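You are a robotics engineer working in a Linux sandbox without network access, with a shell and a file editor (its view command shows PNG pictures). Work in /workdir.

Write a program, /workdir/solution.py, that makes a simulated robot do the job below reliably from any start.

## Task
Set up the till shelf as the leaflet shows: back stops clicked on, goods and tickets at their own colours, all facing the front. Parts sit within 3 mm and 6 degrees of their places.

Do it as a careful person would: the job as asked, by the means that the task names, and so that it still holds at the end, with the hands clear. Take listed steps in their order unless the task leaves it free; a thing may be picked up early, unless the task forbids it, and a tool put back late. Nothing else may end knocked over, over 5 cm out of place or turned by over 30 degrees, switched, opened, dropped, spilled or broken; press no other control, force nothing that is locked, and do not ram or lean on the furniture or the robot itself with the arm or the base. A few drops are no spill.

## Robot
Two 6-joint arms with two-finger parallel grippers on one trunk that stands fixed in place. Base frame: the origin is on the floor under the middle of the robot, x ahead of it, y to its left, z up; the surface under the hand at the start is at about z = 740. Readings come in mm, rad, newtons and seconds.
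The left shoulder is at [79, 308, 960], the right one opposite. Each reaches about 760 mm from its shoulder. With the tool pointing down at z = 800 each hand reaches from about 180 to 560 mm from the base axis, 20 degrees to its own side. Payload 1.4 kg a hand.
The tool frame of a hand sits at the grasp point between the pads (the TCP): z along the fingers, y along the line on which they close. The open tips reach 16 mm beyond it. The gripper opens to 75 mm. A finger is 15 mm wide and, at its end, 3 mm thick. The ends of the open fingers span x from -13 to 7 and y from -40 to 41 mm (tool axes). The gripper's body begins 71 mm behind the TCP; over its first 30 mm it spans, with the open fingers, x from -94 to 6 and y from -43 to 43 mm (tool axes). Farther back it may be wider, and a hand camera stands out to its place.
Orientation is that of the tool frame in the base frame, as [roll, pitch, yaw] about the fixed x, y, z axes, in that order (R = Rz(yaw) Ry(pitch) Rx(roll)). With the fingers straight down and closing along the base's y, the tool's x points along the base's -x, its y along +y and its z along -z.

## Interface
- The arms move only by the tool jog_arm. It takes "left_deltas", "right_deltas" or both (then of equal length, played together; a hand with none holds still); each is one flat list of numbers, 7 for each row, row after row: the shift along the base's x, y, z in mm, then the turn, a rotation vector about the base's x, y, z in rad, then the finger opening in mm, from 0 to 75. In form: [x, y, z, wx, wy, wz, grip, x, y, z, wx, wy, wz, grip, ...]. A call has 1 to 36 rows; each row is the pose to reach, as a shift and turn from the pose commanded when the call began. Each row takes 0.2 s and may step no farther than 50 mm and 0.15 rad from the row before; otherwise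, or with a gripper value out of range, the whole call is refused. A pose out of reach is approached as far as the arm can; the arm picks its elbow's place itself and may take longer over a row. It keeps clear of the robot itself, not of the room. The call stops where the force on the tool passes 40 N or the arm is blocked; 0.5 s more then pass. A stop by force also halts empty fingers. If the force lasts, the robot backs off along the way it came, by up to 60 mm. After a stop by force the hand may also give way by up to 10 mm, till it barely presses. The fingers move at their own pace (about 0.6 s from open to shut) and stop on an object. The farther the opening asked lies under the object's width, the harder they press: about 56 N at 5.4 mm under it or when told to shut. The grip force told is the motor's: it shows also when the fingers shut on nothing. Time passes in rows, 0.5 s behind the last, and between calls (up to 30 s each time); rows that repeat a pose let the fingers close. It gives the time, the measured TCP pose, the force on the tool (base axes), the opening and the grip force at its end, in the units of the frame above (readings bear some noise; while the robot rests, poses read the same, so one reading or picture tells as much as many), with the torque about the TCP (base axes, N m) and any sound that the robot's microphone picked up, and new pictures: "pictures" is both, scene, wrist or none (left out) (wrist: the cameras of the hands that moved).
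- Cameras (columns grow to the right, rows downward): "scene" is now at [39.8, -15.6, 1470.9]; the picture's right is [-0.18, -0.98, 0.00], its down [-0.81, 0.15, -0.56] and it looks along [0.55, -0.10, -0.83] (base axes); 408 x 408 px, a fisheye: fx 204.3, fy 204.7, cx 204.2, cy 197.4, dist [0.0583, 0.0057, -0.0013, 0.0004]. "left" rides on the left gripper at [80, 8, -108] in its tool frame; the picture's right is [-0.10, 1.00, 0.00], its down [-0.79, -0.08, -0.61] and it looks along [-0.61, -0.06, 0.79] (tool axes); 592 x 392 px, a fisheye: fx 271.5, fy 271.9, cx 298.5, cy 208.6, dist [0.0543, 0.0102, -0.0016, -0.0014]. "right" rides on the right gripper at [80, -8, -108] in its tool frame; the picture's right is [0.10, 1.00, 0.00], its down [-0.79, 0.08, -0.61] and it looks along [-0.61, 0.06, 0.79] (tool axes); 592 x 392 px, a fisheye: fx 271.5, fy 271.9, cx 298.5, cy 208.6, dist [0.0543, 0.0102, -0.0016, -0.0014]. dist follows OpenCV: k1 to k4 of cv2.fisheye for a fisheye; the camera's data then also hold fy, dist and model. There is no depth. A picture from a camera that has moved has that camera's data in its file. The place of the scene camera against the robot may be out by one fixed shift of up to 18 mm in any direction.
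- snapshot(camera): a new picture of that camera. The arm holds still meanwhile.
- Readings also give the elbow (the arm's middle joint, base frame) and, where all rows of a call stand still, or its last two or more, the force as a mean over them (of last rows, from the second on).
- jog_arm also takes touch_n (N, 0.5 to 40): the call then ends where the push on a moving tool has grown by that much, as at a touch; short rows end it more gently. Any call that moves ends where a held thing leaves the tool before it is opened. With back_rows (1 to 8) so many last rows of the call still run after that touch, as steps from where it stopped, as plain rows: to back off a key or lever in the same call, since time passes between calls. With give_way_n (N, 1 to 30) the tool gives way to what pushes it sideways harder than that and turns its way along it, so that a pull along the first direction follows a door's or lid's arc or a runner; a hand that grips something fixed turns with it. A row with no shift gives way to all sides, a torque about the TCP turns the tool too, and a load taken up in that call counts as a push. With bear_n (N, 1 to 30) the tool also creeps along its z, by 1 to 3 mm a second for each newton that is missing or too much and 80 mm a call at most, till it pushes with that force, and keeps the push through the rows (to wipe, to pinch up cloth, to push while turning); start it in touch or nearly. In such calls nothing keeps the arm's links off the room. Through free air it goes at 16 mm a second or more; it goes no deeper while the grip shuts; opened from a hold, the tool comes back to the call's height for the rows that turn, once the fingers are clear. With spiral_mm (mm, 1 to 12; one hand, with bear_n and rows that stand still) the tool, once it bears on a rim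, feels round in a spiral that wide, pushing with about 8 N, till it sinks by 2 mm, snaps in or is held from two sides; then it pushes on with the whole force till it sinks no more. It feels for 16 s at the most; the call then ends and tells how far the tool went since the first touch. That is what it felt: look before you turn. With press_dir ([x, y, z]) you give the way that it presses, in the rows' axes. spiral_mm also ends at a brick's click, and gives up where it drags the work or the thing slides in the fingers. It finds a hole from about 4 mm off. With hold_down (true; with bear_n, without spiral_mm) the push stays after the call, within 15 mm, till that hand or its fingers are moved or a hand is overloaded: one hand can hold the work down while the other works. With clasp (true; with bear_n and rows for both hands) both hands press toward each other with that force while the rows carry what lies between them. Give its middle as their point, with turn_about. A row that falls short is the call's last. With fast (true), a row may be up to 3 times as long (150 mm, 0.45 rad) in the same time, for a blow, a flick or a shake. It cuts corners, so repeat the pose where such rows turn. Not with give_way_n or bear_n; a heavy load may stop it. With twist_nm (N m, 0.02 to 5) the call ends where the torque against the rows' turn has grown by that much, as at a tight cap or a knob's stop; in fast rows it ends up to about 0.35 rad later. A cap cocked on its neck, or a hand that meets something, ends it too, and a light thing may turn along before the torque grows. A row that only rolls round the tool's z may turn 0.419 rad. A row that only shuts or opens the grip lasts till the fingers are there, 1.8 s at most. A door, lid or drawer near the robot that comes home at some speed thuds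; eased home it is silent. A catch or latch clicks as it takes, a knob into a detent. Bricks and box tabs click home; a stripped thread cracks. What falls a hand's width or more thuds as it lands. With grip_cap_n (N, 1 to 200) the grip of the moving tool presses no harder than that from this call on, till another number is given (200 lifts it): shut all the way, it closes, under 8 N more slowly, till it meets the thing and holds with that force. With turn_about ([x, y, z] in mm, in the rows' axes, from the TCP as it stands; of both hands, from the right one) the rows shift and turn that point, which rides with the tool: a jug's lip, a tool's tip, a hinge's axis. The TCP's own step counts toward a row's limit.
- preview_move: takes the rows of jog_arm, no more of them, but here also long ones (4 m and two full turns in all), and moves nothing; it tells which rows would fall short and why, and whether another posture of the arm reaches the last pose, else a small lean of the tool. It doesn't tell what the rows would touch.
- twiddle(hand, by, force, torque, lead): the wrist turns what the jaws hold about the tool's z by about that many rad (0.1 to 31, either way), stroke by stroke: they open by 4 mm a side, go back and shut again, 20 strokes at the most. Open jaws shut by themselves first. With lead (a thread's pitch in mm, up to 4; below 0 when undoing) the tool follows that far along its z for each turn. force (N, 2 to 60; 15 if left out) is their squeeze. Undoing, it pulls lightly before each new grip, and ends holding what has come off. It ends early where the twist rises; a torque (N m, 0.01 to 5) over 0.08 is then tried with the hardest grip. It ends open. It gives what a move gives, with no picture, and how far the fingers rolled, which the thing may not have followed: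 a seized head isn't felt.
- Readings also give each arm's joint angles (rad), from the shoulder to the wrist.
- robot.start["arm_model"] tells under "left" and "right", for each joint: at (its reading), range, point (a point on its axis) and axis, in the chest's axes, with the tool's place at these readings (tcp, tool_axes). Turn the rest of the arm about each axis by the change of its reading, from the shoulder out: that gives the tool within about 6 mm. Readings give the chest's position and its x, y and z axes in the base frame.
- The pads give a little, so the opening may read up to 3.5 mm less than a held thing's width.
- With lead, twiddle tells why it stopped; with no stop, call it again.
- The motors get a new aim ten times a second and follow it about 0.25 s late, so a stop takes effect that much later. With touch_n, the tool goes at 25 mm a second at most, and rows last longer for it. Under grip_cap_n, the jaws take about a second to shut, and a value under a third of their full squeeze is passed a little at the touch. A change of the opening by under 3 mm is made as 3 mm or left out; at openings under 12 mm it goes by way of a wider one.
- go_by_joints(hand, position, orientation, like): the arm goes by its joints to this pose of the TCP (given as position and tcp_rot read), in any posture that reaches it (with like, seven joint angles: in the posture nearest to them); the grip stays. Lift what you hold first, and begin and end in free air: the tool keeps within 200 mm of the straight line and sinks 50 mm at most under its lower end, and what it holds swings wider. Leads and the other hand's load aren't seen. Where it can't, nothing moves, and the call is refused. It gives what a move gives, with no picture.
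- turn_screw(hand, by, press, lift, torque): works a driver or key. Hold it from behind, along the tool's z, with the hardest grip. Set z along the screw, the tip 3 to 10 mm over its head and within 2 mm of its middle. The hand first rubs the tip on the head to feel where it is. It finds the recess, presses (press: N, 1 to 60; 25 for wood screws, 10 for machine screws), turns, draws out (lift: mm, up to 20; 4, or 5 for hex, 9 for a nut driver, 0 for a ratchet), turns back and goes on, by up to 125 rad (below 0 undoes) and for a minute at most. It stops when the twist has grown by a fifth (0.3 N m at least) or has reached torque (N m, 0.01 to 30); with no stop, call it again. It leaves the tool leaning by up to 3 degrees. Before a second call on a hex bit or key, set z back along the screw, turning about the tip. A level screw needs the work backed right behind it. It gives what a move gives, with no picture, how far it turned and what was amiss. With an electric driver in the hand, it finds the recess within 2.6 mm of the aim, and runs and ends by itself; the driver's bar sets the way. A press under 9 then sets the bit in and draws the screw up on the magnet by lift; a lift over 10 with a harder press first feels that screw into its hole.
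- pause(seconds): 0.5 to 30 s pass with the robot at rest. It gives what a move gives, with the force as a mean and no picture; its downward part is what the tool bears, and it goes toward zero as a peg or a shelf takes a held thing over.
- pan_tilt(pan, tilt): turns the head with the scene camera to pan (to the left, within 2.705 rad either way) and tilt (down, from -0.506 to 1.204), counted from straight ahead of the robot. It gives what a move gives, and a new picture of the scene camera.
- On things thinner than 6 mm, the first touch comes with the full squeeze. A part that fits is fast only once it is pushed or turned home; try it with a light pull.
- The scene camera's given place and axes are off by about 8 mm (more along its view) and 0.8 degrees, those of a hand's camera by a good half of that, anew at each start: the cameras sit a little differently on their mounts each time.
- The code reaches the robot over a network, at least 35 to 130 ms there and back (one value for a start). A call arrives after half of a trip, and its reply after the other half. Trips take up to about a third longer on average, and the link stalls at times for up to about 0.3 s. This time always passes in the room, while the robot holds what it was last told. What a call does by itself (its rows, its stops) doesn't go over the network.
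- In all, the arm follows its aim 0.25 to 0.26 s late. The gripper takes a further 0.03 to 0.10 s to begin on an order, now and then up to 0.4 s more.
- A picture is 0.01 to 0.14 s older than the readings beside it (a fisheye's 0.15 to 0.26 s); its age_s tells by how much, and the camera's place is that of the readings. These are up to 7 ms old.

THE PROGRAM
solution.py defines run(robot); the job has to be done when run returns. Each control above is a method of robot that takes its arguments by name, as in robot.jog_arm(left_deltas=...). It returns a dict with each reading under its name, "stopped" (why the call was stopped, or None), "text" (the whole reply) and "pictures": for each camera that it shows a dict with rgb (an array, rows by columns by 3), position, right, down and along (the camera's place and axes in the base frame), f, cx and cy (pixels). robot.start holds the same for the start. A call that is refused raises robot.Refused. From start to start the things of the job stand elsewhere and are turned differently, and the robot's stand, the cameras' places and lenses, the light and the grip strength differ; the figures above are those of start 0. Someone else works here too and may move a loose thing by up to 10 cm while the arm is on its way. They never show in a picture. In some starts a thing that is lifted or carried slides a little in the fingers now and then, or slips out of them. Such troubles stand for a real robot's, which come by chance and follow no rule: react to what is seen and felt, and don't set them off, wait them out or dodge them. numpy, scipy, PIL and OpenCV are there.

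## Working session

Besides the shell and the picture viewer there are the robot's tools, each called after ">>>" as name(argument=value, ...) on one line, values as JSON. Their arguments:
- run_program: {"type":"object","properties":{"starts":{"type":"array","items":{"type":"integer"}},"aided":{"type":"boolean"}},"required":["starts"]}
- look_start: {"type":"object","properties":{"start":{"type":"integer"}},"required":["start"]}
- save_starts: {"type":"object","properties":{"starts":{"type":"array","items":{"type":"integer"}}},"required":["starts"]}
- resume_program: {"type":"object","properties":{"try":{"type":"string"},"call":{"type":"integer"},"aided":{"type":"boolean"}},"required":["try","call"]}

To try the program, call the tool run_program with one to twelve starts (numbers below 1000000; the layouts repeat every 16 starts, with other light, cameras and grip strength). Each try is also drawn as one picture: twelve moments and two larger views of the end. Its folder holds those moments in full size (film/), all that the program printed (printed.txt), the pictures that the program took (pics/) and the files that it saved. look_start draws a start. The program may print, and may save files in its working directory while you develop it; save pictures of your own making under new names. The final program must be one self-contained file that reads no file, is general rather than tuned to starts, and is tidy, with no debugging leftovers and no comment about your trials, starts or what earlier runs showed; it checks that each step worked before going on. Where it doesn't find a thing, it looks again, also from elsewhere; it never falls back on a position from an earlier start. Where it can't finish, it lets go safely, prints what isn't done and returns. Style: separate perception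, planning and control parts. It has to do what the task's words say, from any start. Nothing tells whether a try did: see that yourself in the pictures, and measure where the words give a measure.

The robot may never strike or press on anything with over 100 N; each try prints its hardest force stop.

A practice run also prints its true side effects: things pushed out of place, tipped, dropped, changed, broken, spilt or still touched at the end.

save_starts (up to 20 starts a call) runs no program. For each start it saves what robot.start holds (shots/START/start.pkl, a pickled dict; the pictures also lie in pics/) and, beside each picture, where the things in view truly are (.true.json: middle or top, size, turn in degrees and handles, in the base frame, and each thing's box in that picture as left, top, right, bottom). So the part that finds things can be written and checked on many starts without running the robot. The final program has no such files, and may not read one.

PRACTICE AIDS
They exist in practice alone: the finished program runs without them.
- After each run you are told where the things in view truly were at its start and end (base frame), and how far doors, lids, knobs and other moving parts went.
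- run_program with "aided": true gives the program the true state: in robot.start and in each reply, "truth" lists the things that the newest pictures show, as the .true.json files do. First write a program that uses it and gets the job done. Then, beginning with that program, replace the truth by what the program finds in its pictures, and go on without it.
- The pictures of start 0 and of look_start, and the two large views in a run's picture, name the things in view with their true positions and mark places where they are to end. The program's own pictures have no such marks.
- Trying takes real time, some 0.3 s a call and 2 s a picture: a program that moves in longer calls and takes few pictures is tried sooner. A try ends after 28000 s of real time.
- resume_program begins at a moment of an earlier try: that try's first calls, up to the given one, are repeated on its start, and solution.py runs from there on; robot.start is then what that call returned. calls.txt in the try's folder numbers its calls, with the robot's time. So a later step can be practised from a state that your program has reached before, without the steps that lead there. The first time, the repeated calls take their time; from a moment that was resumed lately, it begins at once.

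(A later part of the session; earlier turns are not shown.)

View /workdir/tmp/a.png

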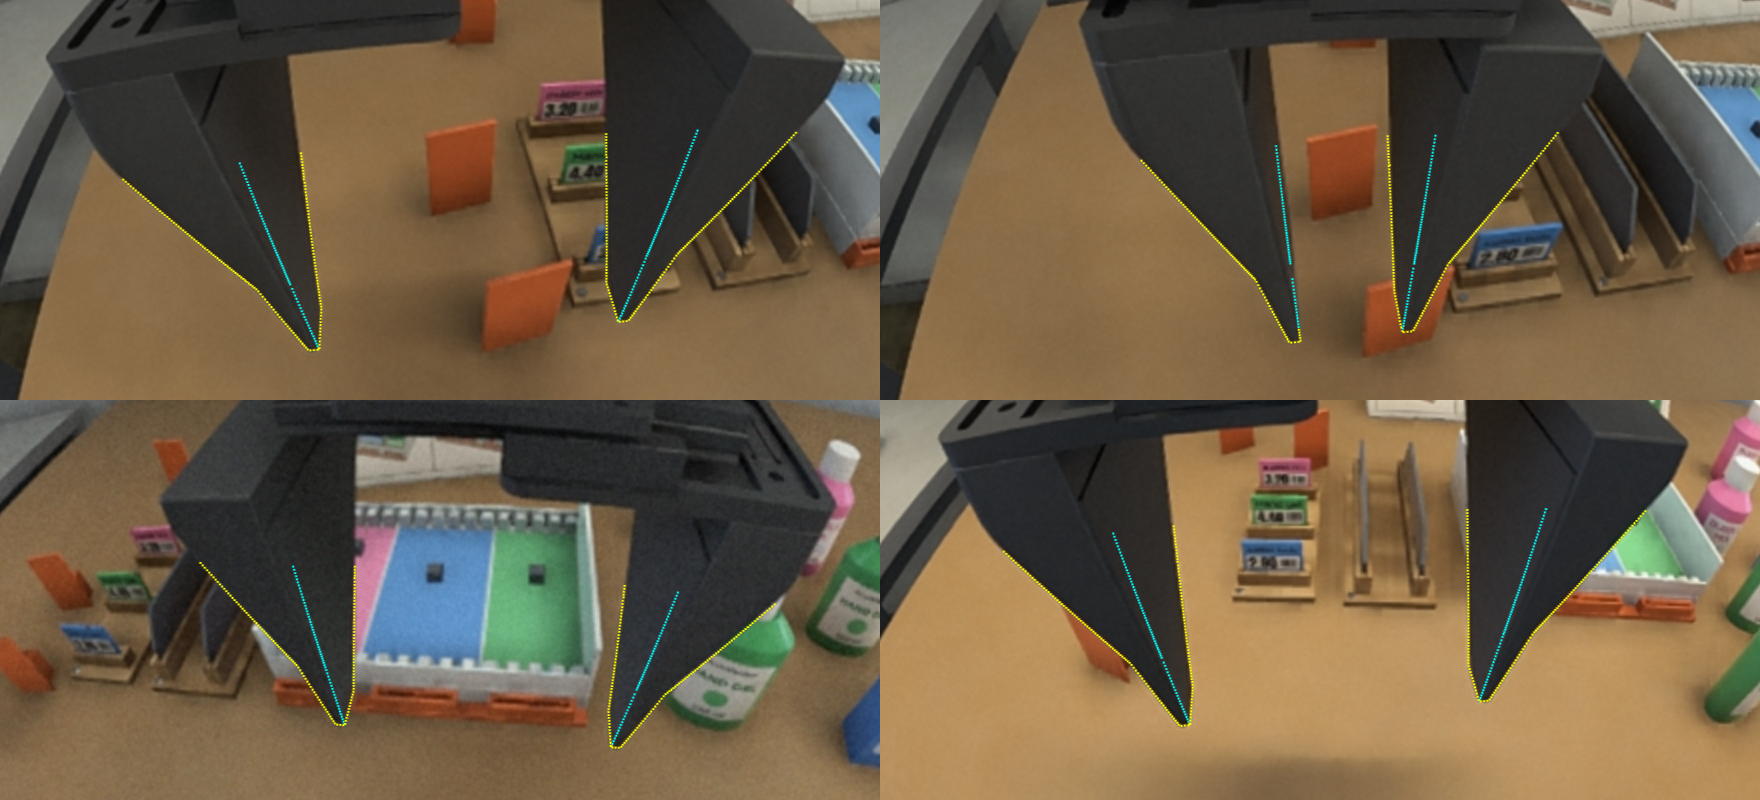

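```bash
cd /workdir; ls -la . src tmp runs
```

```text
.:
total 72
drwxr-xr-x  8 agent agent 4096 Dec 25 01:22 .
drwxr-xr-x 22 root  root  4096 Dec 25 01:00 ..
-rw-r--r--  1 agent agent 3111 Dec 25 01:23 bundle.py
-rw-r--r--  1 agent agent 1709 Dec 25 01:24 explore_head.py
-rw-r--r--  1 agent agent 2536 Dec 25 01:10 kin.py
-rw-r--r--  1 agent agent  827 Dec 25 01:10 kin0.py
-rw-r--r--  1 agent agent 4048 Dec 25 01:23 models0.py
-rw-r--r--  1 agent agent  654 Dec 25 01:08 mont.py
drwxr-xr-x  2 agent agent 4096 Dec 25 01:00 pics
drwxr-xr-x  6 agent agent 4096 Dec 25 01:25 runs
drwxr-xr-x 18 agent agent 4096 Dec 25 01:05 shots
-rw-r--r--  1 agent agent  452 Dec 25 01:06 show_truth.py
-rw-r--r--  1 agent agent 3110 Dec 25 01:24 solution.py
drwxr-xr-x  2 agent agent 4096 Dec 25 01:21 src
drwxr-xr-x  3 agent agent 4096 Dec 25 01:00 start0
drwxr-xr-x  2 agent agent 4096 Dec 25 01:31 tmp
-rw-r--r--  1 agent agent 2354 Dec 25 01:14 util.py

runs:
total 24
drwxr-xr-x 6 agent agent 4096 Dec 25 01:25 .
drwxr-xr-x 8 agent agent 4096 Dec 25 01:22 ..
drwxr-xr-x 3 agent agent 4096 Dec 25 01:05 002_start1
drwxr-xr-x 4 agent agent 4096 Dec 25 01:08 003_start0
drwxr-xr-x 4 agent agent 4096 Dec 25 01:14 004_start0
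drwxr-xr-x 4 agent agent 4096 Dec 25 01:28 005_start0

src:
total 28
drwxr-xr-x 2 agent agent 4096 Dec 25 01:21 .
drwxr-xr-x 8 agent agent 4096 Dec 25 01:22 ..
-rw-r--r-- 1 agent agent 6450 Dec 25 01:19 a_geometry.py
-rw-r--r-- 1 agent agent 9318 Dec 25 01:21 c_vision.py

tmp:
total 3560
drwxr-xr-x 2 agent agent    4096 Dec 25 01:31 .
drwxr-xr-x 8 agent agent    4096 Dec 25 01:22 ..
-rw-r--r-- 1 agent agent 1305273 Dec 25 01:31 a.png
-rw-r--r-- 1 agent agent 2276023 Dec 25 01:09 b.png
-rw-r--r-- 1 agent agent    5520 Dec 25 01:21 cams.pkl
-rw-r--r-- 1 agent agent     997 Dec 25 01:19 colours.py
-rw-r--r-- 1 agent agent    5733 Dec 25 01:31 fing.pkl
-rw-r--r-- 1 agent agent    6395 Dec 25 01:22 shelf.pkl
-rw-r--r-- 1 agent agent    6587 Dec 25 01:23 shelf2.pkl
-rw-r--r-- 1 agent agent    1145 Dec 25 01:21 t1.py
-rw-r--r-- 1 agent agent     987 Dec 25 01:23 t2.py
-rw-r--r-- 1 agent agent    1315 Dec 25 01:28 t3.py
-rw-r--r-- 1 agent agent    3550 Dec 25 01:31 t4.py
```

```bash
cd /workdir; cat src/a_geometry.py src/c_vision.py
```

```text
"""Sets up the till shelf: dividers, back stops, two rows of goods, price tickets.

Units are mm, rad, N and s. A pose is a 4 x 4 matrix. The parts of this file are
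geometry, models of the things, perception, planning, control and the job itself.
"""
import itertools

import cv2
import numpy as np
from scipy.spatial import ConvexHull
from scipy.spatial.transform import Rotation

DEG = np.pi / 180


# ======================================================================================
# Geometry
# ======================================================================================

def turn(vector):
    return Rotation.from_rotvec(np.asarray(vector, float)).as_matrix()


def turn_vector(matrix):
    return Rotation.from_matrix(matrix[:3, :3]).as_rotvec()


def pose(position=(0, 0, 0), rotation=None):
    result = np.eye(4)
    result[:3, 3] = position
    if rotation is not None:
        result[:3, :3] = rotation
    return result


def upright(x, y, z, yaw=0.0):
    return pose((x, y, z), turn((0, 0, yaw)))


def inverse(frame):
    return pose(-frame[:3, :3].T @ frame[:3, 3], frame[:3, :3].T)


def apply(frame, points):
    return np.asarray(points, float) @ frame[:3, :3].T + frame[:3, 3]


def shifted(frame, shift):
    return pose(frame[:3, 3] + shift, frame[:3, :3])


def nudged(frame, twist):
    """The frame shifted by twist[:3] and turned about its origin by twist[3:], in outer axes."""
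    return pose(frame[:3, 3] + twist[:3], turn(twist[3:]) @ frame[:3, :3])


def difference(frame, reference):
    """The twist that nudges the reference onto the frame."""
    return np.r_[frame[:3, 3] - reference[:3, 3], turn_vector(frame[:3, :3] @ reference[:3, :3].T)]


def yaw_of(frame):
    return np.arctan2(frame[1, 0] - frame[0, 1], frame[0, 0] + frame[1, 1])


def lean_of(frame):
    return np.arccos(np.clip(frame[2, 2], -1, 1))


def norm(vector):
    return float(np.linalg.norm(vector))


def unit(vectors):
    return vectors / np.maximum(np.linalg.norm(vectors, axis=-1, keepdims=True), 1e-12)


class Solid:
    """A convex solid of one colour. Its outline is used for fitting if it is traced."""

    def __init__(self, points, colour, traced=True):
        self.points, self.colour, self.traced = np.asarray(points, float), colour, traced
        hull = ConvexHull(self.points)
        scaled = hull.equations * [1, 1, 1, 0.02]
        face = np.argmax(np.abs(scaled[:, None] - scaled[None]).max(2) < 1e-4, 1)
        firsts, face = np.unique(face, return_inverse=True)
        self.normals, self.offsets = hull.equations[firsts, :3], hull.equations[firsts, 3]
        self.edges = np.array([(*np.delete(hull.simplices[i], k), face[i], face[j])
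                               for i, row in enumerate(hull.neighbors) for k, j in enumerate(row)
                               if face[i] < face[j]])
        self.low, self.high = self.points.min(0), self.points.max(0)


class Model:
    """A rigid thing made of convex solids."""

    def __init__(self, solids):
        self.solids = solids
        self.low = np.array([s.low for s in solids])
        self.high = np.array([s.high for s in solids])
        self.colours = np.array([s.colour for s in solids])
        self.points = np.vstack([s.points for s in solids])
        self.normals = np.vstack([s.normals for s in solids])
        self.offsets = np.concatenate([s.offsets for s in solids])
        first_point = np.cumsum([0] + [len(s.points) for s in solids])
        self.first_face = np.cumsum([0] + [len(s.offsets) for s in solids])
        self.edges = np.vstack([np.c_[s.edges[:, :2] + first_point[i], s.edges[:, 2:] + self.first_face[i],
                                      np.full(len(s.edges), i)] for i, s in enumerate(solids)])
        self.edges = self.edges[np.array([s.traced for s in solids])[self.edges[:, 4]]]
        self.sharp = np.sum(self.normals[self.edges[:, 2]] * self.normals[self.edges[:, 3]], 1) < np.cos(35 * DEG)
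        self.centre = (self.low.min(0) + self.high.max(0)) / 2
        self.radius = np.linalg.norm(self.points - self.centre, axis=1).max()

    def cast(self, origin, rays):
        """For each ray from the origin: how far it runs, and the solid and face that it meets."""
        depth, solid, face = np.full(len(rays), np.inf), np.full(len(rays), -1), np.full(len(rays), -1)
        to_centre = self.centre - origin
        near = np.flatnonzero(to_centre @ to_centre - np.maximum(rays @ to_centre, 0) ** 2 < self.radius ** 2)
        if not len(near):
            return depth, solid, face
        slope = (1 / np.where(np.abs(rays[near]) < 1e-9, 1e-9, rays[near])).astype(np.float32).T[:, None, :]
        a = (self.low - 0.01 - origin).astype(np.float32).T[:, :, None] * slope
        b = (self.high + 0.01 - origin).astype(np.float32).T[:, :, None] * slope
        boxed = np.maximum(np.minimum(a, b).max(0), 0) < np.maximum(a, b).min(0)
        for i in np.flatnonzero(boxed.any(1)):
            chosen, body = near[boxed[i]], self.solids[i]
            rate = rays[chosen] @ body.normals.T
            reach = -(body.normals @ origin + body.offsets) / np.where(np.abs(rate) < 1e-12, 1e-12, rate)
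            entries = np.where(rate < 0, reach, -np.inf)
            entry = entries.max(1)
            hit = (entry > 0) & (entry < np.where(rate >= 0, reach, np.inf).min(1)) & (entry < depth[chosen])
            depth[chosen[hit]], solid[chosen[hit]] = entry[hit], i
            face[chosen[hit]] = entries[hit].argmax(1) + self.first_face[i]
        return depth, solid, face

    def distance(self, points):
        """How far each point is from the model; below zero inside it."""
        outside = np.maximum(np.maximum(self.low[:, None] - points, points - self.high[:, None]), 0)
        by_planes = np.maximum.reduceat(points @ self.normals.T + self.offsets, self.first_face[:-1], axis=1).T
        by_boxes = np.linalg.norm(outside, axis=2)
        return np.where(by_planes > 0, np.maximum(by_planes, by_boxes), by_planes).min(0)


def block(x, y, z):
    return list(itertools.product(x, y, z))


def ring(half_x, half_y, z, count=28):
    angles = np.arange(count) * 2 * np.pi / count
    return list(np.c_[half_x * np.cos(angles), half_y * np.sin(angles), np.full(count, z)])


def front_arc(half_x, half_y, half_angle, heights, count=11):
    angles = np.linspace(-half_angle, half_angle, count)
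    return [(-half_x * np.cos(a), half_y * np.sin(a), z) for z in heights for a in angles]
# ======================================================================================
# Perception: pictures, outlines and pose fitting
# ======================================================================================

# Each colour is a line in the plane (log R/G, log B/G), from dull to rich, and a range of
# log brightness against the desk's.
HUES = {
    WHITE: ((-0.04, 0.0), (0.03, 0.02), (-0.45, 3.0)),
    DARK: ((-0.05, 0.06), (0.03, -0.02), (-4.0, -0.6)),
    PINK: ((0.33, 0.16), (0.85, 0.40), (-1.2, 3.0)),
    BLUE: ((-0.33, 0.27), (-1.10, 0.70), (-1.3, 3.0)),
    GREEN: ((-0.40, -0.27), (-0.95, -0.70), (-1.3, 3.0)),
    ORANGE: ((0.50, -0.38), (1.15, -0.75), (-1.3, 3.0)),
    WOOD: ((0.17, -0.27), (0.29, -0.45), (-1.2, 3.0)),
}
DESK_HUE = np.array([0.21, -0.33])


class Picture:
    """A fisheye picture with, for each pixel, the chance that it shows each colour."""

    def __init__(self, data):
        self.rgb = np.asarray(data['rgb'], np.uint8)
        self.focal = np.array([data['f'], data.get('fy', data['f'])], float)
        self.centre = np.array([data['cx'], data['cy']], float)
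        self.bend = np.asarray(data.get('dist', np.zeros(4)), float)
        u, _, v = np.linalg.svd(np.c_[data['right'], data['down'], data['along']])
        self.reported = pose(data['position'], u @ v)
        self.size = np.array(self.rgb.shape[1::-1])
        self.smooth = cv2.GaussianBlur(self.rgb.astype(np.float32), (0, 0), 0.7)
        self._classify()

    def _classify(self):
        logs = np.log(self.smooth + 6)
        light = logs.mean(2)
        hue = np.dstack([logs[..., 0] - logs[..., 1], logs[..., 2] - logs[..., 1]])
        desk = (np.abs(hue - DESK_HUE).max(2) < 0.13) & (light > 4.1)
        self.level = 4.8
        if desk.sum() > 1500:
            hue -= np.clip(0.7 * (np.median(hue[desk], 0) - DESK_HUE), -0.07, 0.07).astype(np.float32)
            self.level = float(np.percentile(light[desk], 65))
        light -= self.level
        costs = []
        for colour in range(len(HUES)):
            dull, rich, (darkest, lightest) = (np.array(v, np.float32) for v in HUES[colour])
            line, red, blue = rich - dull, hue[..., 0] - dull[0], hue[..., 1] - dull[1]
            along = np.clip((red * line[0] + blue * line[1]) / (line @ line), 0, 1)
            costs.append(((red - along * line[0]) ** 2 + (blue - along * line[1]) ** 2) / 0.09 ** 2
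                         + (np.maximum(darkest - light, 0) + np.maximum(light - lightest, 0)) ** 2 / 0.12 ** 2)
        costs = np.array(costs)
        weights = np.exp(-0.5 * np.minimum(costs - costs.min(0), 40))
        self.chance = weights / weights.sum(0)
        self.label = costs.argmin(0)

    def _spread(self, angle):
        square = angle * angle
        return 1 + square * (self.bend[0] + square * (self.bend[1] + square * (self.bend[2] + square * self.bend[3])))

    def project(self, points):
        """Pixels of points that are given in the camera's frame."""
        side = np.hypot(points[..., 0], points[..., 1]) + 1e-9
        angle = np.minimum(np.arctan2(side, points[..., 2]), 1.7)
        return points[..., :2] * (angle * self._spread(angle) / side)[..., None] * self.focal + self.centre

    def rays(self, pixels):
        flat = (np.asarray(pixels, float) - self.centre) / self.focal
        side = np.linalg.norm(flat, axis=-1) + 1e-12
        angle = side
        for _ in range(7):
            angle = side / self._spread(angle)
        return np.concatenate([flat * (np.sin(angle) / side)[..., None], np.cos(angle)[..., None]], -1)

    def shows(self, pixels, margin=3):
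        return (np.all((pixels > margin) & (pixels < self.size - 1 - margin), -1)
                & (np.linalg.norm((pixels - self.centre) / self.focal, axis=-1) < 1.10))

    def chance_at(self, pixels, colours):
        columns, rows = np.moveaxis(np.clip(np.rint(pixels).astype(int), 0, self.size - 1), -1, 0)
        return self.chance[colours, rows, columns]


def cast(things, camera, rays):
    """For rays in the camera's frame: the depth, and the thing, face and colour that each meets."""
    depth, colour = np.full(len(rays), np.inf), np.full(len(rays), UNKNOWN)
    owner, face = np.full(len(rays), -1), np.full(len(rays), -1)
    for i, (model, place) in enumerate(things):
        view = inverse(place) @ camera
        new_depth, solid, new_face = model.cast(view[:3, 3], rays @ view[:3, :3].T)
        nearer = new_depth < depth
        depth[nearer], owner[nearer], face[nearer] = new_depth[nearer], i, new_face[nearer]
        colour[nearer] = model.colours[solid[nearer]]
    return depth, owner, face, colour


class Outline:
    """Points on the visible edges of one of the things, with the colours to both their sides."""

    def __init__(self, picture, camera, things, index, spacing=3.5):
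        model, place = things[index]
        view = inverse(camera) @ place
        facing = (model.normals @ inverse(view)[:3, 3] + model.offsets > 0)[model.edges[:, 2:4]]
        edges = model.edges[(facing.sum(1) == 1) | (facing.all(1) & model.sharp)]
        ends = model.points[edges[:, :2]]
        ends_seen = picture.project(apply(view, ends))
        lengths = np.minimum(np.linalg.norm(ends_seen[:, 0] - ends_seen[:, 1], axis=1), 400)
        counts = np.where(lengths > 1.5, np.maximum(lengths / spacing, 1), 0).astype(int)
        which = np.repeat(np.arange(len(edges)), counts)
        share = (np.arange(len(which)) - np.repeat(np.cumsum(counts) - counts, counts) + 0.5) / counts[which]
        self.edge, self.share, self.crowd = edges[which], share, counts[which]
        self.tangent = unit(ends[which, 1] - ends[which, 0])
        self.points = ends[which, 0] + share[:, None] * (ends[which, 1] - ends[which, 0])
        self.keep(picture.shows(picture.project(apply(view, self.points)), 4))

        pixels, normals = self.seen(picture, view)
        probes = pixels + normals * np.array([-1.8, -0.4, 0.4, 1.8])[:, None, None]
        depth, owner, face, colour = (v.reshape(4, -1) for v in
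                                      cast(things, camera, picture.rays(probes.reshape(-1, 2))))
        own = (owner[1:3] == index) & ((face[1:3] == self.edge[:, 2]) | (face[1:3] == self.edge[:, 3]))
        unhidden = depth[1:3].min(0) > np.linalg.norm(apply(view, self.points), axis=1) - 4
        self.before, self.behind = colour[1], colour[2]
        flush = (self.before == self.behind) & ~own.all(0)
        self.clean = (colour[0] == colour[1]) & (colour[2] == colour[3])
        self.keep(own.any(0) & unhidden & ~flush & (colour != MASKED).all(0))

    def keep(self, chosen):
        for name, values in vars(self).items():
            setattr(self, name, values[chosen])

    def seen(self, picture, view):
        pixels = picture.project(apply(view, self.points))
        along = unit(picture.project(apply(view, self.points + 0.3 * self.tangent)) - pixels)
        return pixels, along[:, ::-1] * [1, -1]

    def agreement(self, picture, pixels, normals, gap=2.0):
        """How well the colours to both sides of the pixels fit, from -1 to 1."""
        score = 0
        for mine, other, side in ((self.before, self.behind, -1), (self.behind, self.before, 1)):
            colours = np.maximum(mine, 0)
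            contrast = (picture.chance_at(pixels + side * gap * normals, colours)
                        - picture.chance_at(pixels - side * gap * normals, colours))
            score = score + contrast * np.where(mine < 0, 0, np.where(other < 0, 1, 0.5))
        return score

    def match(self, picture, view, reach):
        """The normals, the pixels where the picture has these edges, and the trust in each."""
        pixels, normals = self.seen(picture, view)
        steps = np.arange(-reach - 1.5, reach + 1.51, 0.5)
        line = pixels + steps[:, None, None] * normals
        along = normals[:, ::-1] * [1, -1]
        tones = sum(cv2.remap(picture.smooth, (line + side * along).astype(np.float32), None, cv2.INTER_LINEAR,
                              borderMode=cv2.BORDER_REPLICATE) for side in (-1, 0, 1)) / 3
        slope = np.linalg.norm(tones[4:] - tones[:-4], axis=2) / np.exp(picture.level)
        steps, line = steps[3:-3], line[3:-3]
        lower, middle, upper = slope[:-2], slope[1:-1], slope[2:]
        crease = self.before == self.behind
        fitting = np.where(crease, 0.3 * (reach <= 2.5), np.maximum(self.agreement(picture, line, normals), 0))
        trust = fitting * np.clip((middle - 0.04) / 0.12, 0, 1) * ((middle >= lower) & (middle > upper))
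        best = np.argmax(trust * np.exp(-0.5 * (steps[:, None] / reach) ** 2) * (0.5 + np.minimum(middle, 0.5)), 0)
        at = (best, np.arange(len(best)))
        fine = 0.25 * (upper[at] - lower[at]) / np.maximum(2 * middle[at] - upper[at] - lower[at], 1e-6)
        found = pixels + (steps[best] + np.clip(fine, -0.25, 0.25))[:, None] * normals
        return normals, found, trust[at] * np.where(self.clean, 1, 0.5)


def pixel_rates(picture, points, normals):
    """How far a pixel moves along its normal for each mm that its point moves, in camera axes."""
    pixels = picture.project(points)
    return pixels, np.stack([np.sum((picture.project(points + 0.05 * axis) - pixels) * normals, 1) / 0.05
                             for axis in np.eye(3)], 1)
```

```bash
cd /workdir; cat models0.py bundle.py kin.py util.py explore_head.py mont.py
```

```text
import sys
exec(open('/workdir/src/a_geometry.py').read())
WHITE, DARK, PINK, BLUE, GREEN, ORANGE, WOOD = range(7)
UNKNOWN, MASKED = -1, -2
exec(open('/workdir/src/c_vision.py').read())
SP=dict(floor=14,top=69,wo=107,wi=103.5,xe=86.5,xi=84,lip=33,tx=76,ttop=31,tsh=26,tw=5.2,ttw=2.6,lx=76,gap=1.0,
  px0=41,px1=13,px2=17,pw=5,ph=8,ph2=11,pc=0.5,rail=98.5,rz=3,ry=107,pkx0=87,pkx1=98,pkz=17,pkw=28.5,si=2,so=3.5,sx=92.5,pks=13,pkiw=25.5,py0=77,py1=7,py2=-70,pitch=13.9,b0=103.5,b1=48.5,b2=-34.7,ky0=76.3,ky1=7,ky2=-69.4)
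def shelf_solids(p):
    g=type('P',(),p); S=[]
    S.append((block((-g.xe,g.xe),(-g.wo,g.wo),(0,g.floor)),WHITE))
    for s in (-1,1):
        S.append((block((-g.xe,g.xe),(s*g.wi,s*g.wo),(g.floor,g.top)),WHITE))
        S.append((block((s*g.xi,s*g.xe),(-g.wi,g.wi),(g.floor,g.lip)),WHITE))
        for k in range(15):
            y=(k-7)*g.pitch
            S.append((block((s*g.tx,s*g.xi),(y-g.tw,y+g.tw),(g.floor,g.tsh))+block((s*g.tx,s*g.xi),(y-g.ttw,y+g.ttw),(g.ttop,)),WHITE))
    for (a,b),c,px,y in zip(((g.b0,g.b1),(g.b1,g.b2),(g.b2,-g.b0)),(PINK,BLUE,GREEN),(g.px0,g.px1,g.px2),(g.py0,g.py1,g.py2)):
        S.append((block((-g.lx,g.lx),(a-g.gap,b+g.gap),(g.floor-1,g.floor+.1)),c))
        S.append((block((px-g.pw,px+g.pw),(y-g.pw,y+g.pw),(g.floor,g.floor+g.ph))+block((px-g.pw+g.pc,px+g.pw-g.pc),(y-g.pw+g.pc,y+g.pw-g.pc),(g.floor+g.ph+g.pc,)),DARK))
        y={PINK:g.ky0,BLUE:g.ky1,GREEN:g.ky2}[c]
        for xo,s in ((-g.pkx0,1),(-g.pkx1,-1)):
            S.append((block((xo,-g.sx+s*g.si),(y-g.pkw,y+g.pkw),(g.rz,g.pks))+block((xo,-g.sx+s*g.so),(y-g.pkw,y+g.pkw),(g.pkz,)),ORANGE))
            S.append((block((-g.sx-g.so,-g.sx+g.so),(y+s*g.pkiw,y+s*g.pkw),(g.rz,g.pkz-.05)),ORANGE))
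    S.append((block((-g.rail,-g.xe),(-g.ry,g.ry),(0,g.rz)),ORANGE))
    return S
def mk(S): return Model([Solid(*s) for s in S])
FP=dict(tz=16,tx0=-8,tx1=3,tt=3,bz=-71,bx0=-94,bx1=6,bt0=15,bt1=15)
def finger_solids(p,opening):
    g=type('P',(),p); S=[]
    for s in (-1,1):
        h=opening/2
        S.append(([(x,s*(h+t),g.tz) for x in (g.tx0,g.tx1) for t in (0,g.tt)]+[(g.bx0,s*h,g.bz),(g.bx0,s*(h+g.bt0),g.bz),(g.bx1,s*h,g.bz),(g.bx1,s*(h+g.bt1),g.bz)],MASKED))
    S.append((block((-94,10),(-50,50),(-110,-66)),MASKED))
    return S
def mount(side):
    s=1 if side=='left' else -1
    u,_,v=np.linalg.svd(np.c_[[-0.10*s,1,0],[-.79,-.08*s,-.61],[-.61,-.06*s,.79]])
    return pose((80,8*s,-108),u@v)
def draw(pic,cam,things,idx,sc=2,box=None):
    im=cv2.resize(pic.rgb,None,fx=sc,fy=sc,interpolation=cv2.INTER_CUBIC)
    for i in idx:
        o=Outline(pic,cam,things,i,1.5); px,_=o.seen(pic,inverse(cam)@things[i][1])
        for q,cr in zip(px,o.before==o.behind):
            cv2.circle(im,tuple(np.rint(((q+.5)*sc-.5)*16).astype(int)),8,(0,255,255) if cr else (255,255,0),-1,cv2.LINE_AA,4)
    if box: im=im[box[1]*sc:box[3]*sc,box[0]*sc:box[2]*sc]
    return im[::-1,::-1].copy()
def coarse(pic,cam,things,i,r=36):
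    o=Outline(pic,cam,things,i,7); o.keep(o.before!=o.behind); px,n=o.seen(pic,inverse(cam)@things[i][1])
    best=None
    g=np.arange(-r,r+1,3.); sh=np.array([(a,b) for a in g for b in g])
    sc=o.agreement(pic,px+sh[:,None],n,3.5).mean(1); s=sh[sc.argmax()]
    a=pic.rays(px); b=pic.rays(px+s); R=Rotation.align_vectors(a,b)[0].as_matrix()
    return cam@pose((0,0,0),R)
def fitcam(pic,cam,things,idx,reaches=(10,7,5,3,2,2)):
    c0=cam.copy(); P=np.diag(1/np.r_[[15]*3,[.1]*3]**2)
    for reach in reaches:
        M=[]
        for i in idx:
            o=Outline(pic,cam,things,i); n,f,w=o.match(pic,inverse(cam)@things[i][1],reach); M.append((apply(things[i][1],o.points),n,f,w))
        X,n,f,w=[np.concatenate(v) for v in zip(*M)]
        for it in range(4):
            px,G=pixel_rates(pic,apply(inverse(cam),X),n); G=G@cam[:3,:3].T
            J=-np.c_[G,np.cross(X-cam[:3,3],G)]; r=np.sum((f-px)*n,1); W=w/(1+(r/max(.5,reach/4))**2)
            cam=nudged(cam,np.linalg.solve(J.T@(J*W[:,None])+P,J.T@(W*r)-P@difference(cam,c0)))
    return cam,np.sqrt((W*r*r).sum()/W.sum()),W.sum()
from models0 import *; import util
def bundle(views, build, P, free, reaches, psig=3.0, verbose=True):
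    """views: dicts pic, cam, place(pose of the fitted model), others(fn cam -> things), sig (6 prior sigmas of cam), optional kw for build"""
    P=dict(P); P0=dict(P)
    for v in views: v.setdefault('cam0',v['cam'].copy())
    for reach in reaches:
        nf=len(free); H=np.eye(nf)/psig**2; b=np.array([(P0[k]-P[k])/psig**2 for k in free]); cache={}; back=[]; R2=0; WS=0
        for v in views:
            key=v.get('kw',())
            if key not in cache:
                S=build(P,*key); base=np.vstack([np.array(s[0],float) for s in S])
                D=np.array([(np.vstack([np.array(s[0],float) for s in build({**P,k:P[k]+.01},*key)])-base)/.01 for k in free])
                cache[key]=(mk(S),D)
            m,D=cache[key]; pic,cam,pl=v['pic'],v['cam'],v['place']
            th=[(m,pl)]+v['others'](cam)
            o=Outline(pic,cam,th,0,2.5); n,f,w=o.match(pic,inverse(cam)@pl,reach); X=apply(pl,o.points)
            px,G=pixel_rates(pic,apply(inverse(cam),X),n); G=G@cam[:3,:3].T
            Jc=-np.c_[G,np.cross(X-cam[:3,3],G)]; r=np.sum((f-px)*n,1); W=w/(1+(r/max(.6,reach/2.5))**2)
            dX=D[:,o.edge[:,0]]*(1-o.share)[:,None]+D[:,o.edge[:,1]]*o.share[:,None]
            Jp=np.einsum('knj,nj->nk',dX,G@pl[:3,:3])
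            for j,k in enumerate(free):
                if k[:2]=='L_' and v['name'].endswith(k.split('_')[2]):
                    u=(px-pic.centre); rr=np.sum((u/pic.focal)**2,1)
                    Jp[:,j]={'f':np.sum(u*n,1)/pic.focal[0],'cx':n[:,0],'cy':n[:,1],'k':np.sum(u*n,1)*rr*.01}[k.split('_')[1]]
            if v.get('mode')=='upright':
                B=np.zeros((6,3)); B[0,0]=B[1,1]=1; B[5,2]=1; Jc=np.c_[G,np.cross(X-pl[:3,3],G)]@B; Pc=np.eye(3)*1e-3; pr=np.zeros(3)
            else:
                Pc=np.diag(1/np.array(v['sig'])**2); pr=-Pc@difference(cam,v['cam0'])
            Hc=np.linalg.inv(Jc.T@(Jc*W[:,None])+Pc); Hx=Jp.T@(Jc*W[:,None]); bc=Jc.T@(W*r)+pr
            H+=Jp.T@(Jp*W[:,None])-Hx@Hc@Hx.T; b+=Jp.T@(W*r)-Hx@Hc@bc; back.append((Hc,Hx,bc)); R2+=(W*r*r).sum(); WS+=W.sum()
            v['stat']=(np.sqrt((W*r*r).sum()/max(W.sum(),1e-9)),W.sum(),len(W))
        d=np.linalg.solve(H,b)
        for k,x in zip(free,d): P[k]+=x
        for k,x in zip(free,d):
            for v in views:
                if k[:2]=='L_' and v['name'].endswith(k.split('_')[2]):
                    w=k.split('_')[1]; pic=v['pic']
                    if w=='f': pic.focal=pic.focal+x
                    elif w=='k': pic.bend=pic.bend+[.01*x,0,0,0]
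                    else: pic.centre=pic.centre+([x,0] if w=='cx' else [0,x])
        for v,(Hc,Hx,bc) in zip(views,back):
            e=Hc@(bc-Hx.T@d)
            if v.get('mode')=='upright': v['place']=nudged(v['place'],np.r_[e[:2],0,0,0,e[2]])
            else: v['cam']=nudged(v['cam'],e)
        if verbose: print('reach',reach,'rms %.3f w %d'%(np.sqrt(R2/WS),WS),end='; ')
    print('\n'+', '.join('%s=%.2f(%.2f)'%(k,P[k],s) for k,s in zip(free,np.sqrt(np.diag(np.linalg.inv(H))))))
    return P
import numpy as np
from scipy.spatial.transform import Rotation as Rot
LIM=np.array([[-2.58,3.02],[-1.536,2.059],[0.035,3.054],[-1.536,1.536],[0.035,3.107],[-2.059,2.059]])
A,B=264.0,np.hypot(245,60); BO=np.arctan2(60,245)
def tool_R(yaw=0, tilt=0, spin=0):
    down = np.diag([-1., 1, -1])
    return (Rot.from_euler('z', yaw, degrees=True) * Rot.from_euler('y', -tilt, degrees=True)).as_matrix() @ down @ Rot.from_euler('z', spin, degrees=True).as_matrix()
def ik(side,p,R):
    s=1 if side=='left' else -1
    W=np.asarray(p,float)-166.3*R[:,2]-44*R[:,0]-[60,300*s,960]
    yaw=np.arctan2(W[1],W[0]); c,n=np.cos(yaw),np.sin(yaw)
    Rz=np.array([[c,n,0],[-n,c,0],[0,0,1]]); Rl=Rz@R; z=Rl[:,2]
    side_ang=np.arcsin(np.clip(z[1],-1,1)); pitch=np.arctan2(-z[2],z[0])
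    r=np.hypot(W[0],W[1])-20-74*np.cos(pitch); h=W[2]+74*np.sin(pitch)
    d=np.hypot(r,h); slack=A+B-d
    if slack<0 or d<30: return None,slack
    g=np.arccos((A*A+B*B-d*d)/(2*A*B)); a=np.arccos((A*A+d*d-B*B)/(2*A*d))
    q1=np.pi/2-(np.arctan2(h,r)+a); q3=np.pi-g+BO
    q4=pitch-(q1+q3-np.pi/2)
    up=np.array([np.sin(pitch),0,np.cos(pitch)])
    roll=np.arctan2(np.dot(np.cross(-up,Rl[:,0]),z),np.dot(-up,Rl[:,0]))
    return np.array([-s*yaw,q1,q3,q4,np.pi/2+s*side_ang,-s*roll]),slack
def margin(side,p,R):
    q,sl=ik(side,p,R)
    if q is None: return -1,sl
    return min((q-LIM[:,0]).min(),(LIM[:,1]-q).min()),sl
if __name__=='__main__':
    np.set_printoptions(precision=3, suppress=True, linewidth=160)
    print(ik('right',[653.4,-73.7,978.6],Rot.from_euler('xyz',[-3.117,1.11,-2.932]).as_matrix()),[0.412,0.712,1.234,0.094,1.777,0.091])
    print(ik('left',[290.9, 415.0, 960.3],Rot.from_euler('xyz',[3.133, -0.027, -3.131]).as_matrix()),[-0.389, 0.12, 1.782, 1.26, 1.588, -0.377])
    print(ik('left',[560,203,867],tool_R(-60,35)),[0.101, 0.724, 1.332, 0.675, 1.105, -0.834])
    def mint(side,p,f,need=15):
        for t in range(0,90,2):
            m,sl=margin(side,p,f(t))
            if m>0.1 and sl>need: return t
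    for sx,sy in ((534,-50),(534,-100),(484,300)):
        print('shelf',sx,sy)
        for nm,dx,dy,z in (('div1',6,45,795),('div2',6,-35,795),('stopP',55,72,810),('stopB',25,5,810),('stopG',30,-70,810),('tickG',-85,-70,780),('tickP',-85,70,780),('goodP',25,72,865),('goodB',5,5,865),('goodG',10,-70,865)):
            p=[sx+dx,sy+dy,z]
            print('  ',nm,[ (side, 'fwd',mint(side,p,lambda t:tool_R(0,t)), 'toR',mint(side,p,lambda t:tool_R(-90,t)),'toL',mint(side,p,lambda t:tool_R(90,t))) for side in ('left','right')])
import json, numpy as np, cv2
from PIL import Image
def load(f):
    f=f.replace('.png','')
    c=json.load(open(f+'.json')); c={k:(np.array(v) if isinstance(v,list) else v) for k,v in c.items()}
    c['rgb']=np.array(Image.open(f+'.png').convert('RGB')); return c
def camR(c):
    M=np.c_[c['right'],c['down'],c['along']]; u,_,v=np.linalg.svd(M); return u@v
def proj_cam(c,P):
    r=np.hypot(P[...,0],P[...,1])+1e-9; th=np.arctan2(r,P[...,2]); k=c['dist']; t2=th*th
    d=th*(1+t2*(k[0]+t2*(k[1]+t2*(k[2]+t2*k[3]))))/r
    return np.stack([c['f']*d*P[...,0]+c['cx'],c['fy']*d*P[...,1]+c['cy']],-1)
def proj(c,P): return proj_cam(c,(np.asarray(P,float)-c['position'])@camR(c))
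def ray_cam(c,uv):
    uv=np.asarray(uv,float); x=(uv[...,0]-c['cx'])/c['f']; y=(uv[...,1]-c['cy'])/c['fy']; d=np.hypot(x,y)+1e-12; th=d.copy(); k=c['dist']
    for _ in range(12):
        t2=th*th; th=d/(1+t2*(k[0]+t2*(k[1]+t2*(k[2]+t2*k[3]))))
    return np.stack([np.sin(th)*x/d,np.sin(th)*y/d,np.cos(th)],-1)
def ray(c,uv): return ray_cam(c,uv)@camR(c).T
def ortho(c,O,U,V,w,h,s):
    a,b=np.meshgrid(np.arange(int(w*s))/s,np.arange(int(h*s))/s)
    P=np.asarray(O,float)+a[...,None]*np.asarray(U,float)+b[...,None]*np.asarray(V,float)
    m=proj(c,P).astype(np.float32); return cv2.remap(c['rgb'],m[...,0],m[...,1],cv2.INTER_CUBIC)
def crop(f,x0,y0,x1,y1,s,rot=True,grid=20):
    im=np.array(Image.open(f).convert('RGB'))
    xs=np.arange(x0,x1,1/s); ys=np.arange(y0,y1,1/s)
    if rot: xs=xs[::-1]; ys=ys[::-1]
    X,Y=np.meshgrid(xs,ys); o=cv2.remap(im,X.astype(np.float32),Y.astype(np.float32),cv2.INTER_CUBIC)
    if grid:
        for x in range(int(np.ceil(x0/grid))*grid,x1,grid):
            i=int(np.argmin(abs(xs-x))); cv2.line(o,(i,0),(i,8),(255,255,0)); cv2.putText(o,str(x),(i-12,20),0,.4,(255,255,0))
        for y in range(int(np.ceil(y0/grid))*grid,y1,grid):
            i=int(np.argmin(abs(ys-y))); cv2.line(o,(0,i),(8,i),(255,255,0)); cv2.putText(o,str(y),(10,i+4),0,.4,(255,255,0))
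    return o
def save(ims,f,cols=None):
    if not isinstance(ims,list): ims=[ims]
    cols=cols or len(ims); w=max(i.shape[1] for i in ims); h=max(i.shape[0] for i in ims)
    W=np.zeros((h*((len(ims)+cols-1)//cols),w*cols,3),np.uint8)
    for k,i in enumerate(ims): W[h*(k//cols):h*(k//cols)+i.shape[0],w*(k%cols):w*(k%cols)+i.shape[1]]=i
    Image.fromarray(W).save(f)
import numpy as np, pickle
from scipy.spatial.transform import Rotation as Rot

def tool_R(yaw=0, tilt=0, spin=0):
    down = np.diag([-1., 1, -1])
    return (Rot.from_euler('z', yaw, degrees=True) * Rot.from_euler('y', -tilt, degrees=True)).as_matrix() @ down @ Rot.from_euler('z', spin, degrees=True).as_matrix()

LOG=[]
class Arm:
    def __init__(s, robot, side):
        s.robot, s.side = robot, side
        r = robot.start
        s.p = np.array(r[side + '_position'], float)
        s.R = Rot.from_euler('xyz', r[side + '_tcp_rot']).as_matrix()
        s.g = 75
    def go(s, p, R=None, g=None, pics=None, step=35, hold=2, **kw):
        p = np.array(p, float)
        R = s.R if R is None else R
        g = s.g if g is None else g
        d = p - s.p
        w = Rot.from_matrix(R @ s.R.T).as_rotvec()
        n = int(max(1, np.ceil(np.linalg.norm(d) / step), np.ceil(np.linalg.norm(w) / 0.12)))
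        rows = []
        for i in list(range(1, n + 1)) + [n] * hold:
            rows += list(d * i / n) + list(w * i / n) + [g]
        a = {s.side + '_deltas': [float(x) for x in rows]}
        if pics: a['pictures'] = pics
        r = s.robot.jog_arm(**a, **kw)
        s.p, s.R, s.g = p, R, g
        Rm = Rot.from_euler('xyz', r[s.side + '_tcp_rot']).as_matrix()
        if r['stopped'] or 'short' in r['text']: print(r['text'][-300:])
        LOG.append({'side':s.side,'cp':p,'cR':R,'pic':pics,**{k:v for k,v in r.items() if k!='pictures'}})
        if 0: print(s.side, 'cmd', p, 'err', np.round(np.array(r[s.side + '_position']) - p, 1), np.round(np.degrees(Rot.from_matrix(Rm @ R.T).as_rotvec()), 1), r['stopped'], r[s.side + '_contact_force'], r[s.side + '_joint angles'])
        return r

import sys
from PIL import Image, ImageDraw
# usage: mont.py out cols scale rot files...
out, cols, sc, rot = sys.argv[1], int(sys.argv[2]), float(sys.argv[3]), int(sys.argv[4])
ims=[]
for f in sys.argv[5:]:
    im=Image.open(f).convert('RGB')
    if rot: im=im.rotate(rot,expand=True)
    im=im.resize((int(im.width*sc),int(im.height*sc)),Image.LANCZOS)
    ImageDraw.Draw(im).text((4,4),'/'.join(f.split('/')[-3:]),fill=(255,255,0)); ims.append(im)
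w=max(i.width for i in ims); h=max(i.height for i in ims)
W=Image.new('RGB',(w*min(cols,len(ims)),h*((len(ims)+cols-1)//cols)))
for k,i in enumerate(ims): W.paste(i,(w*(k%cols),h*(k//cols)))
W.save(out)
```

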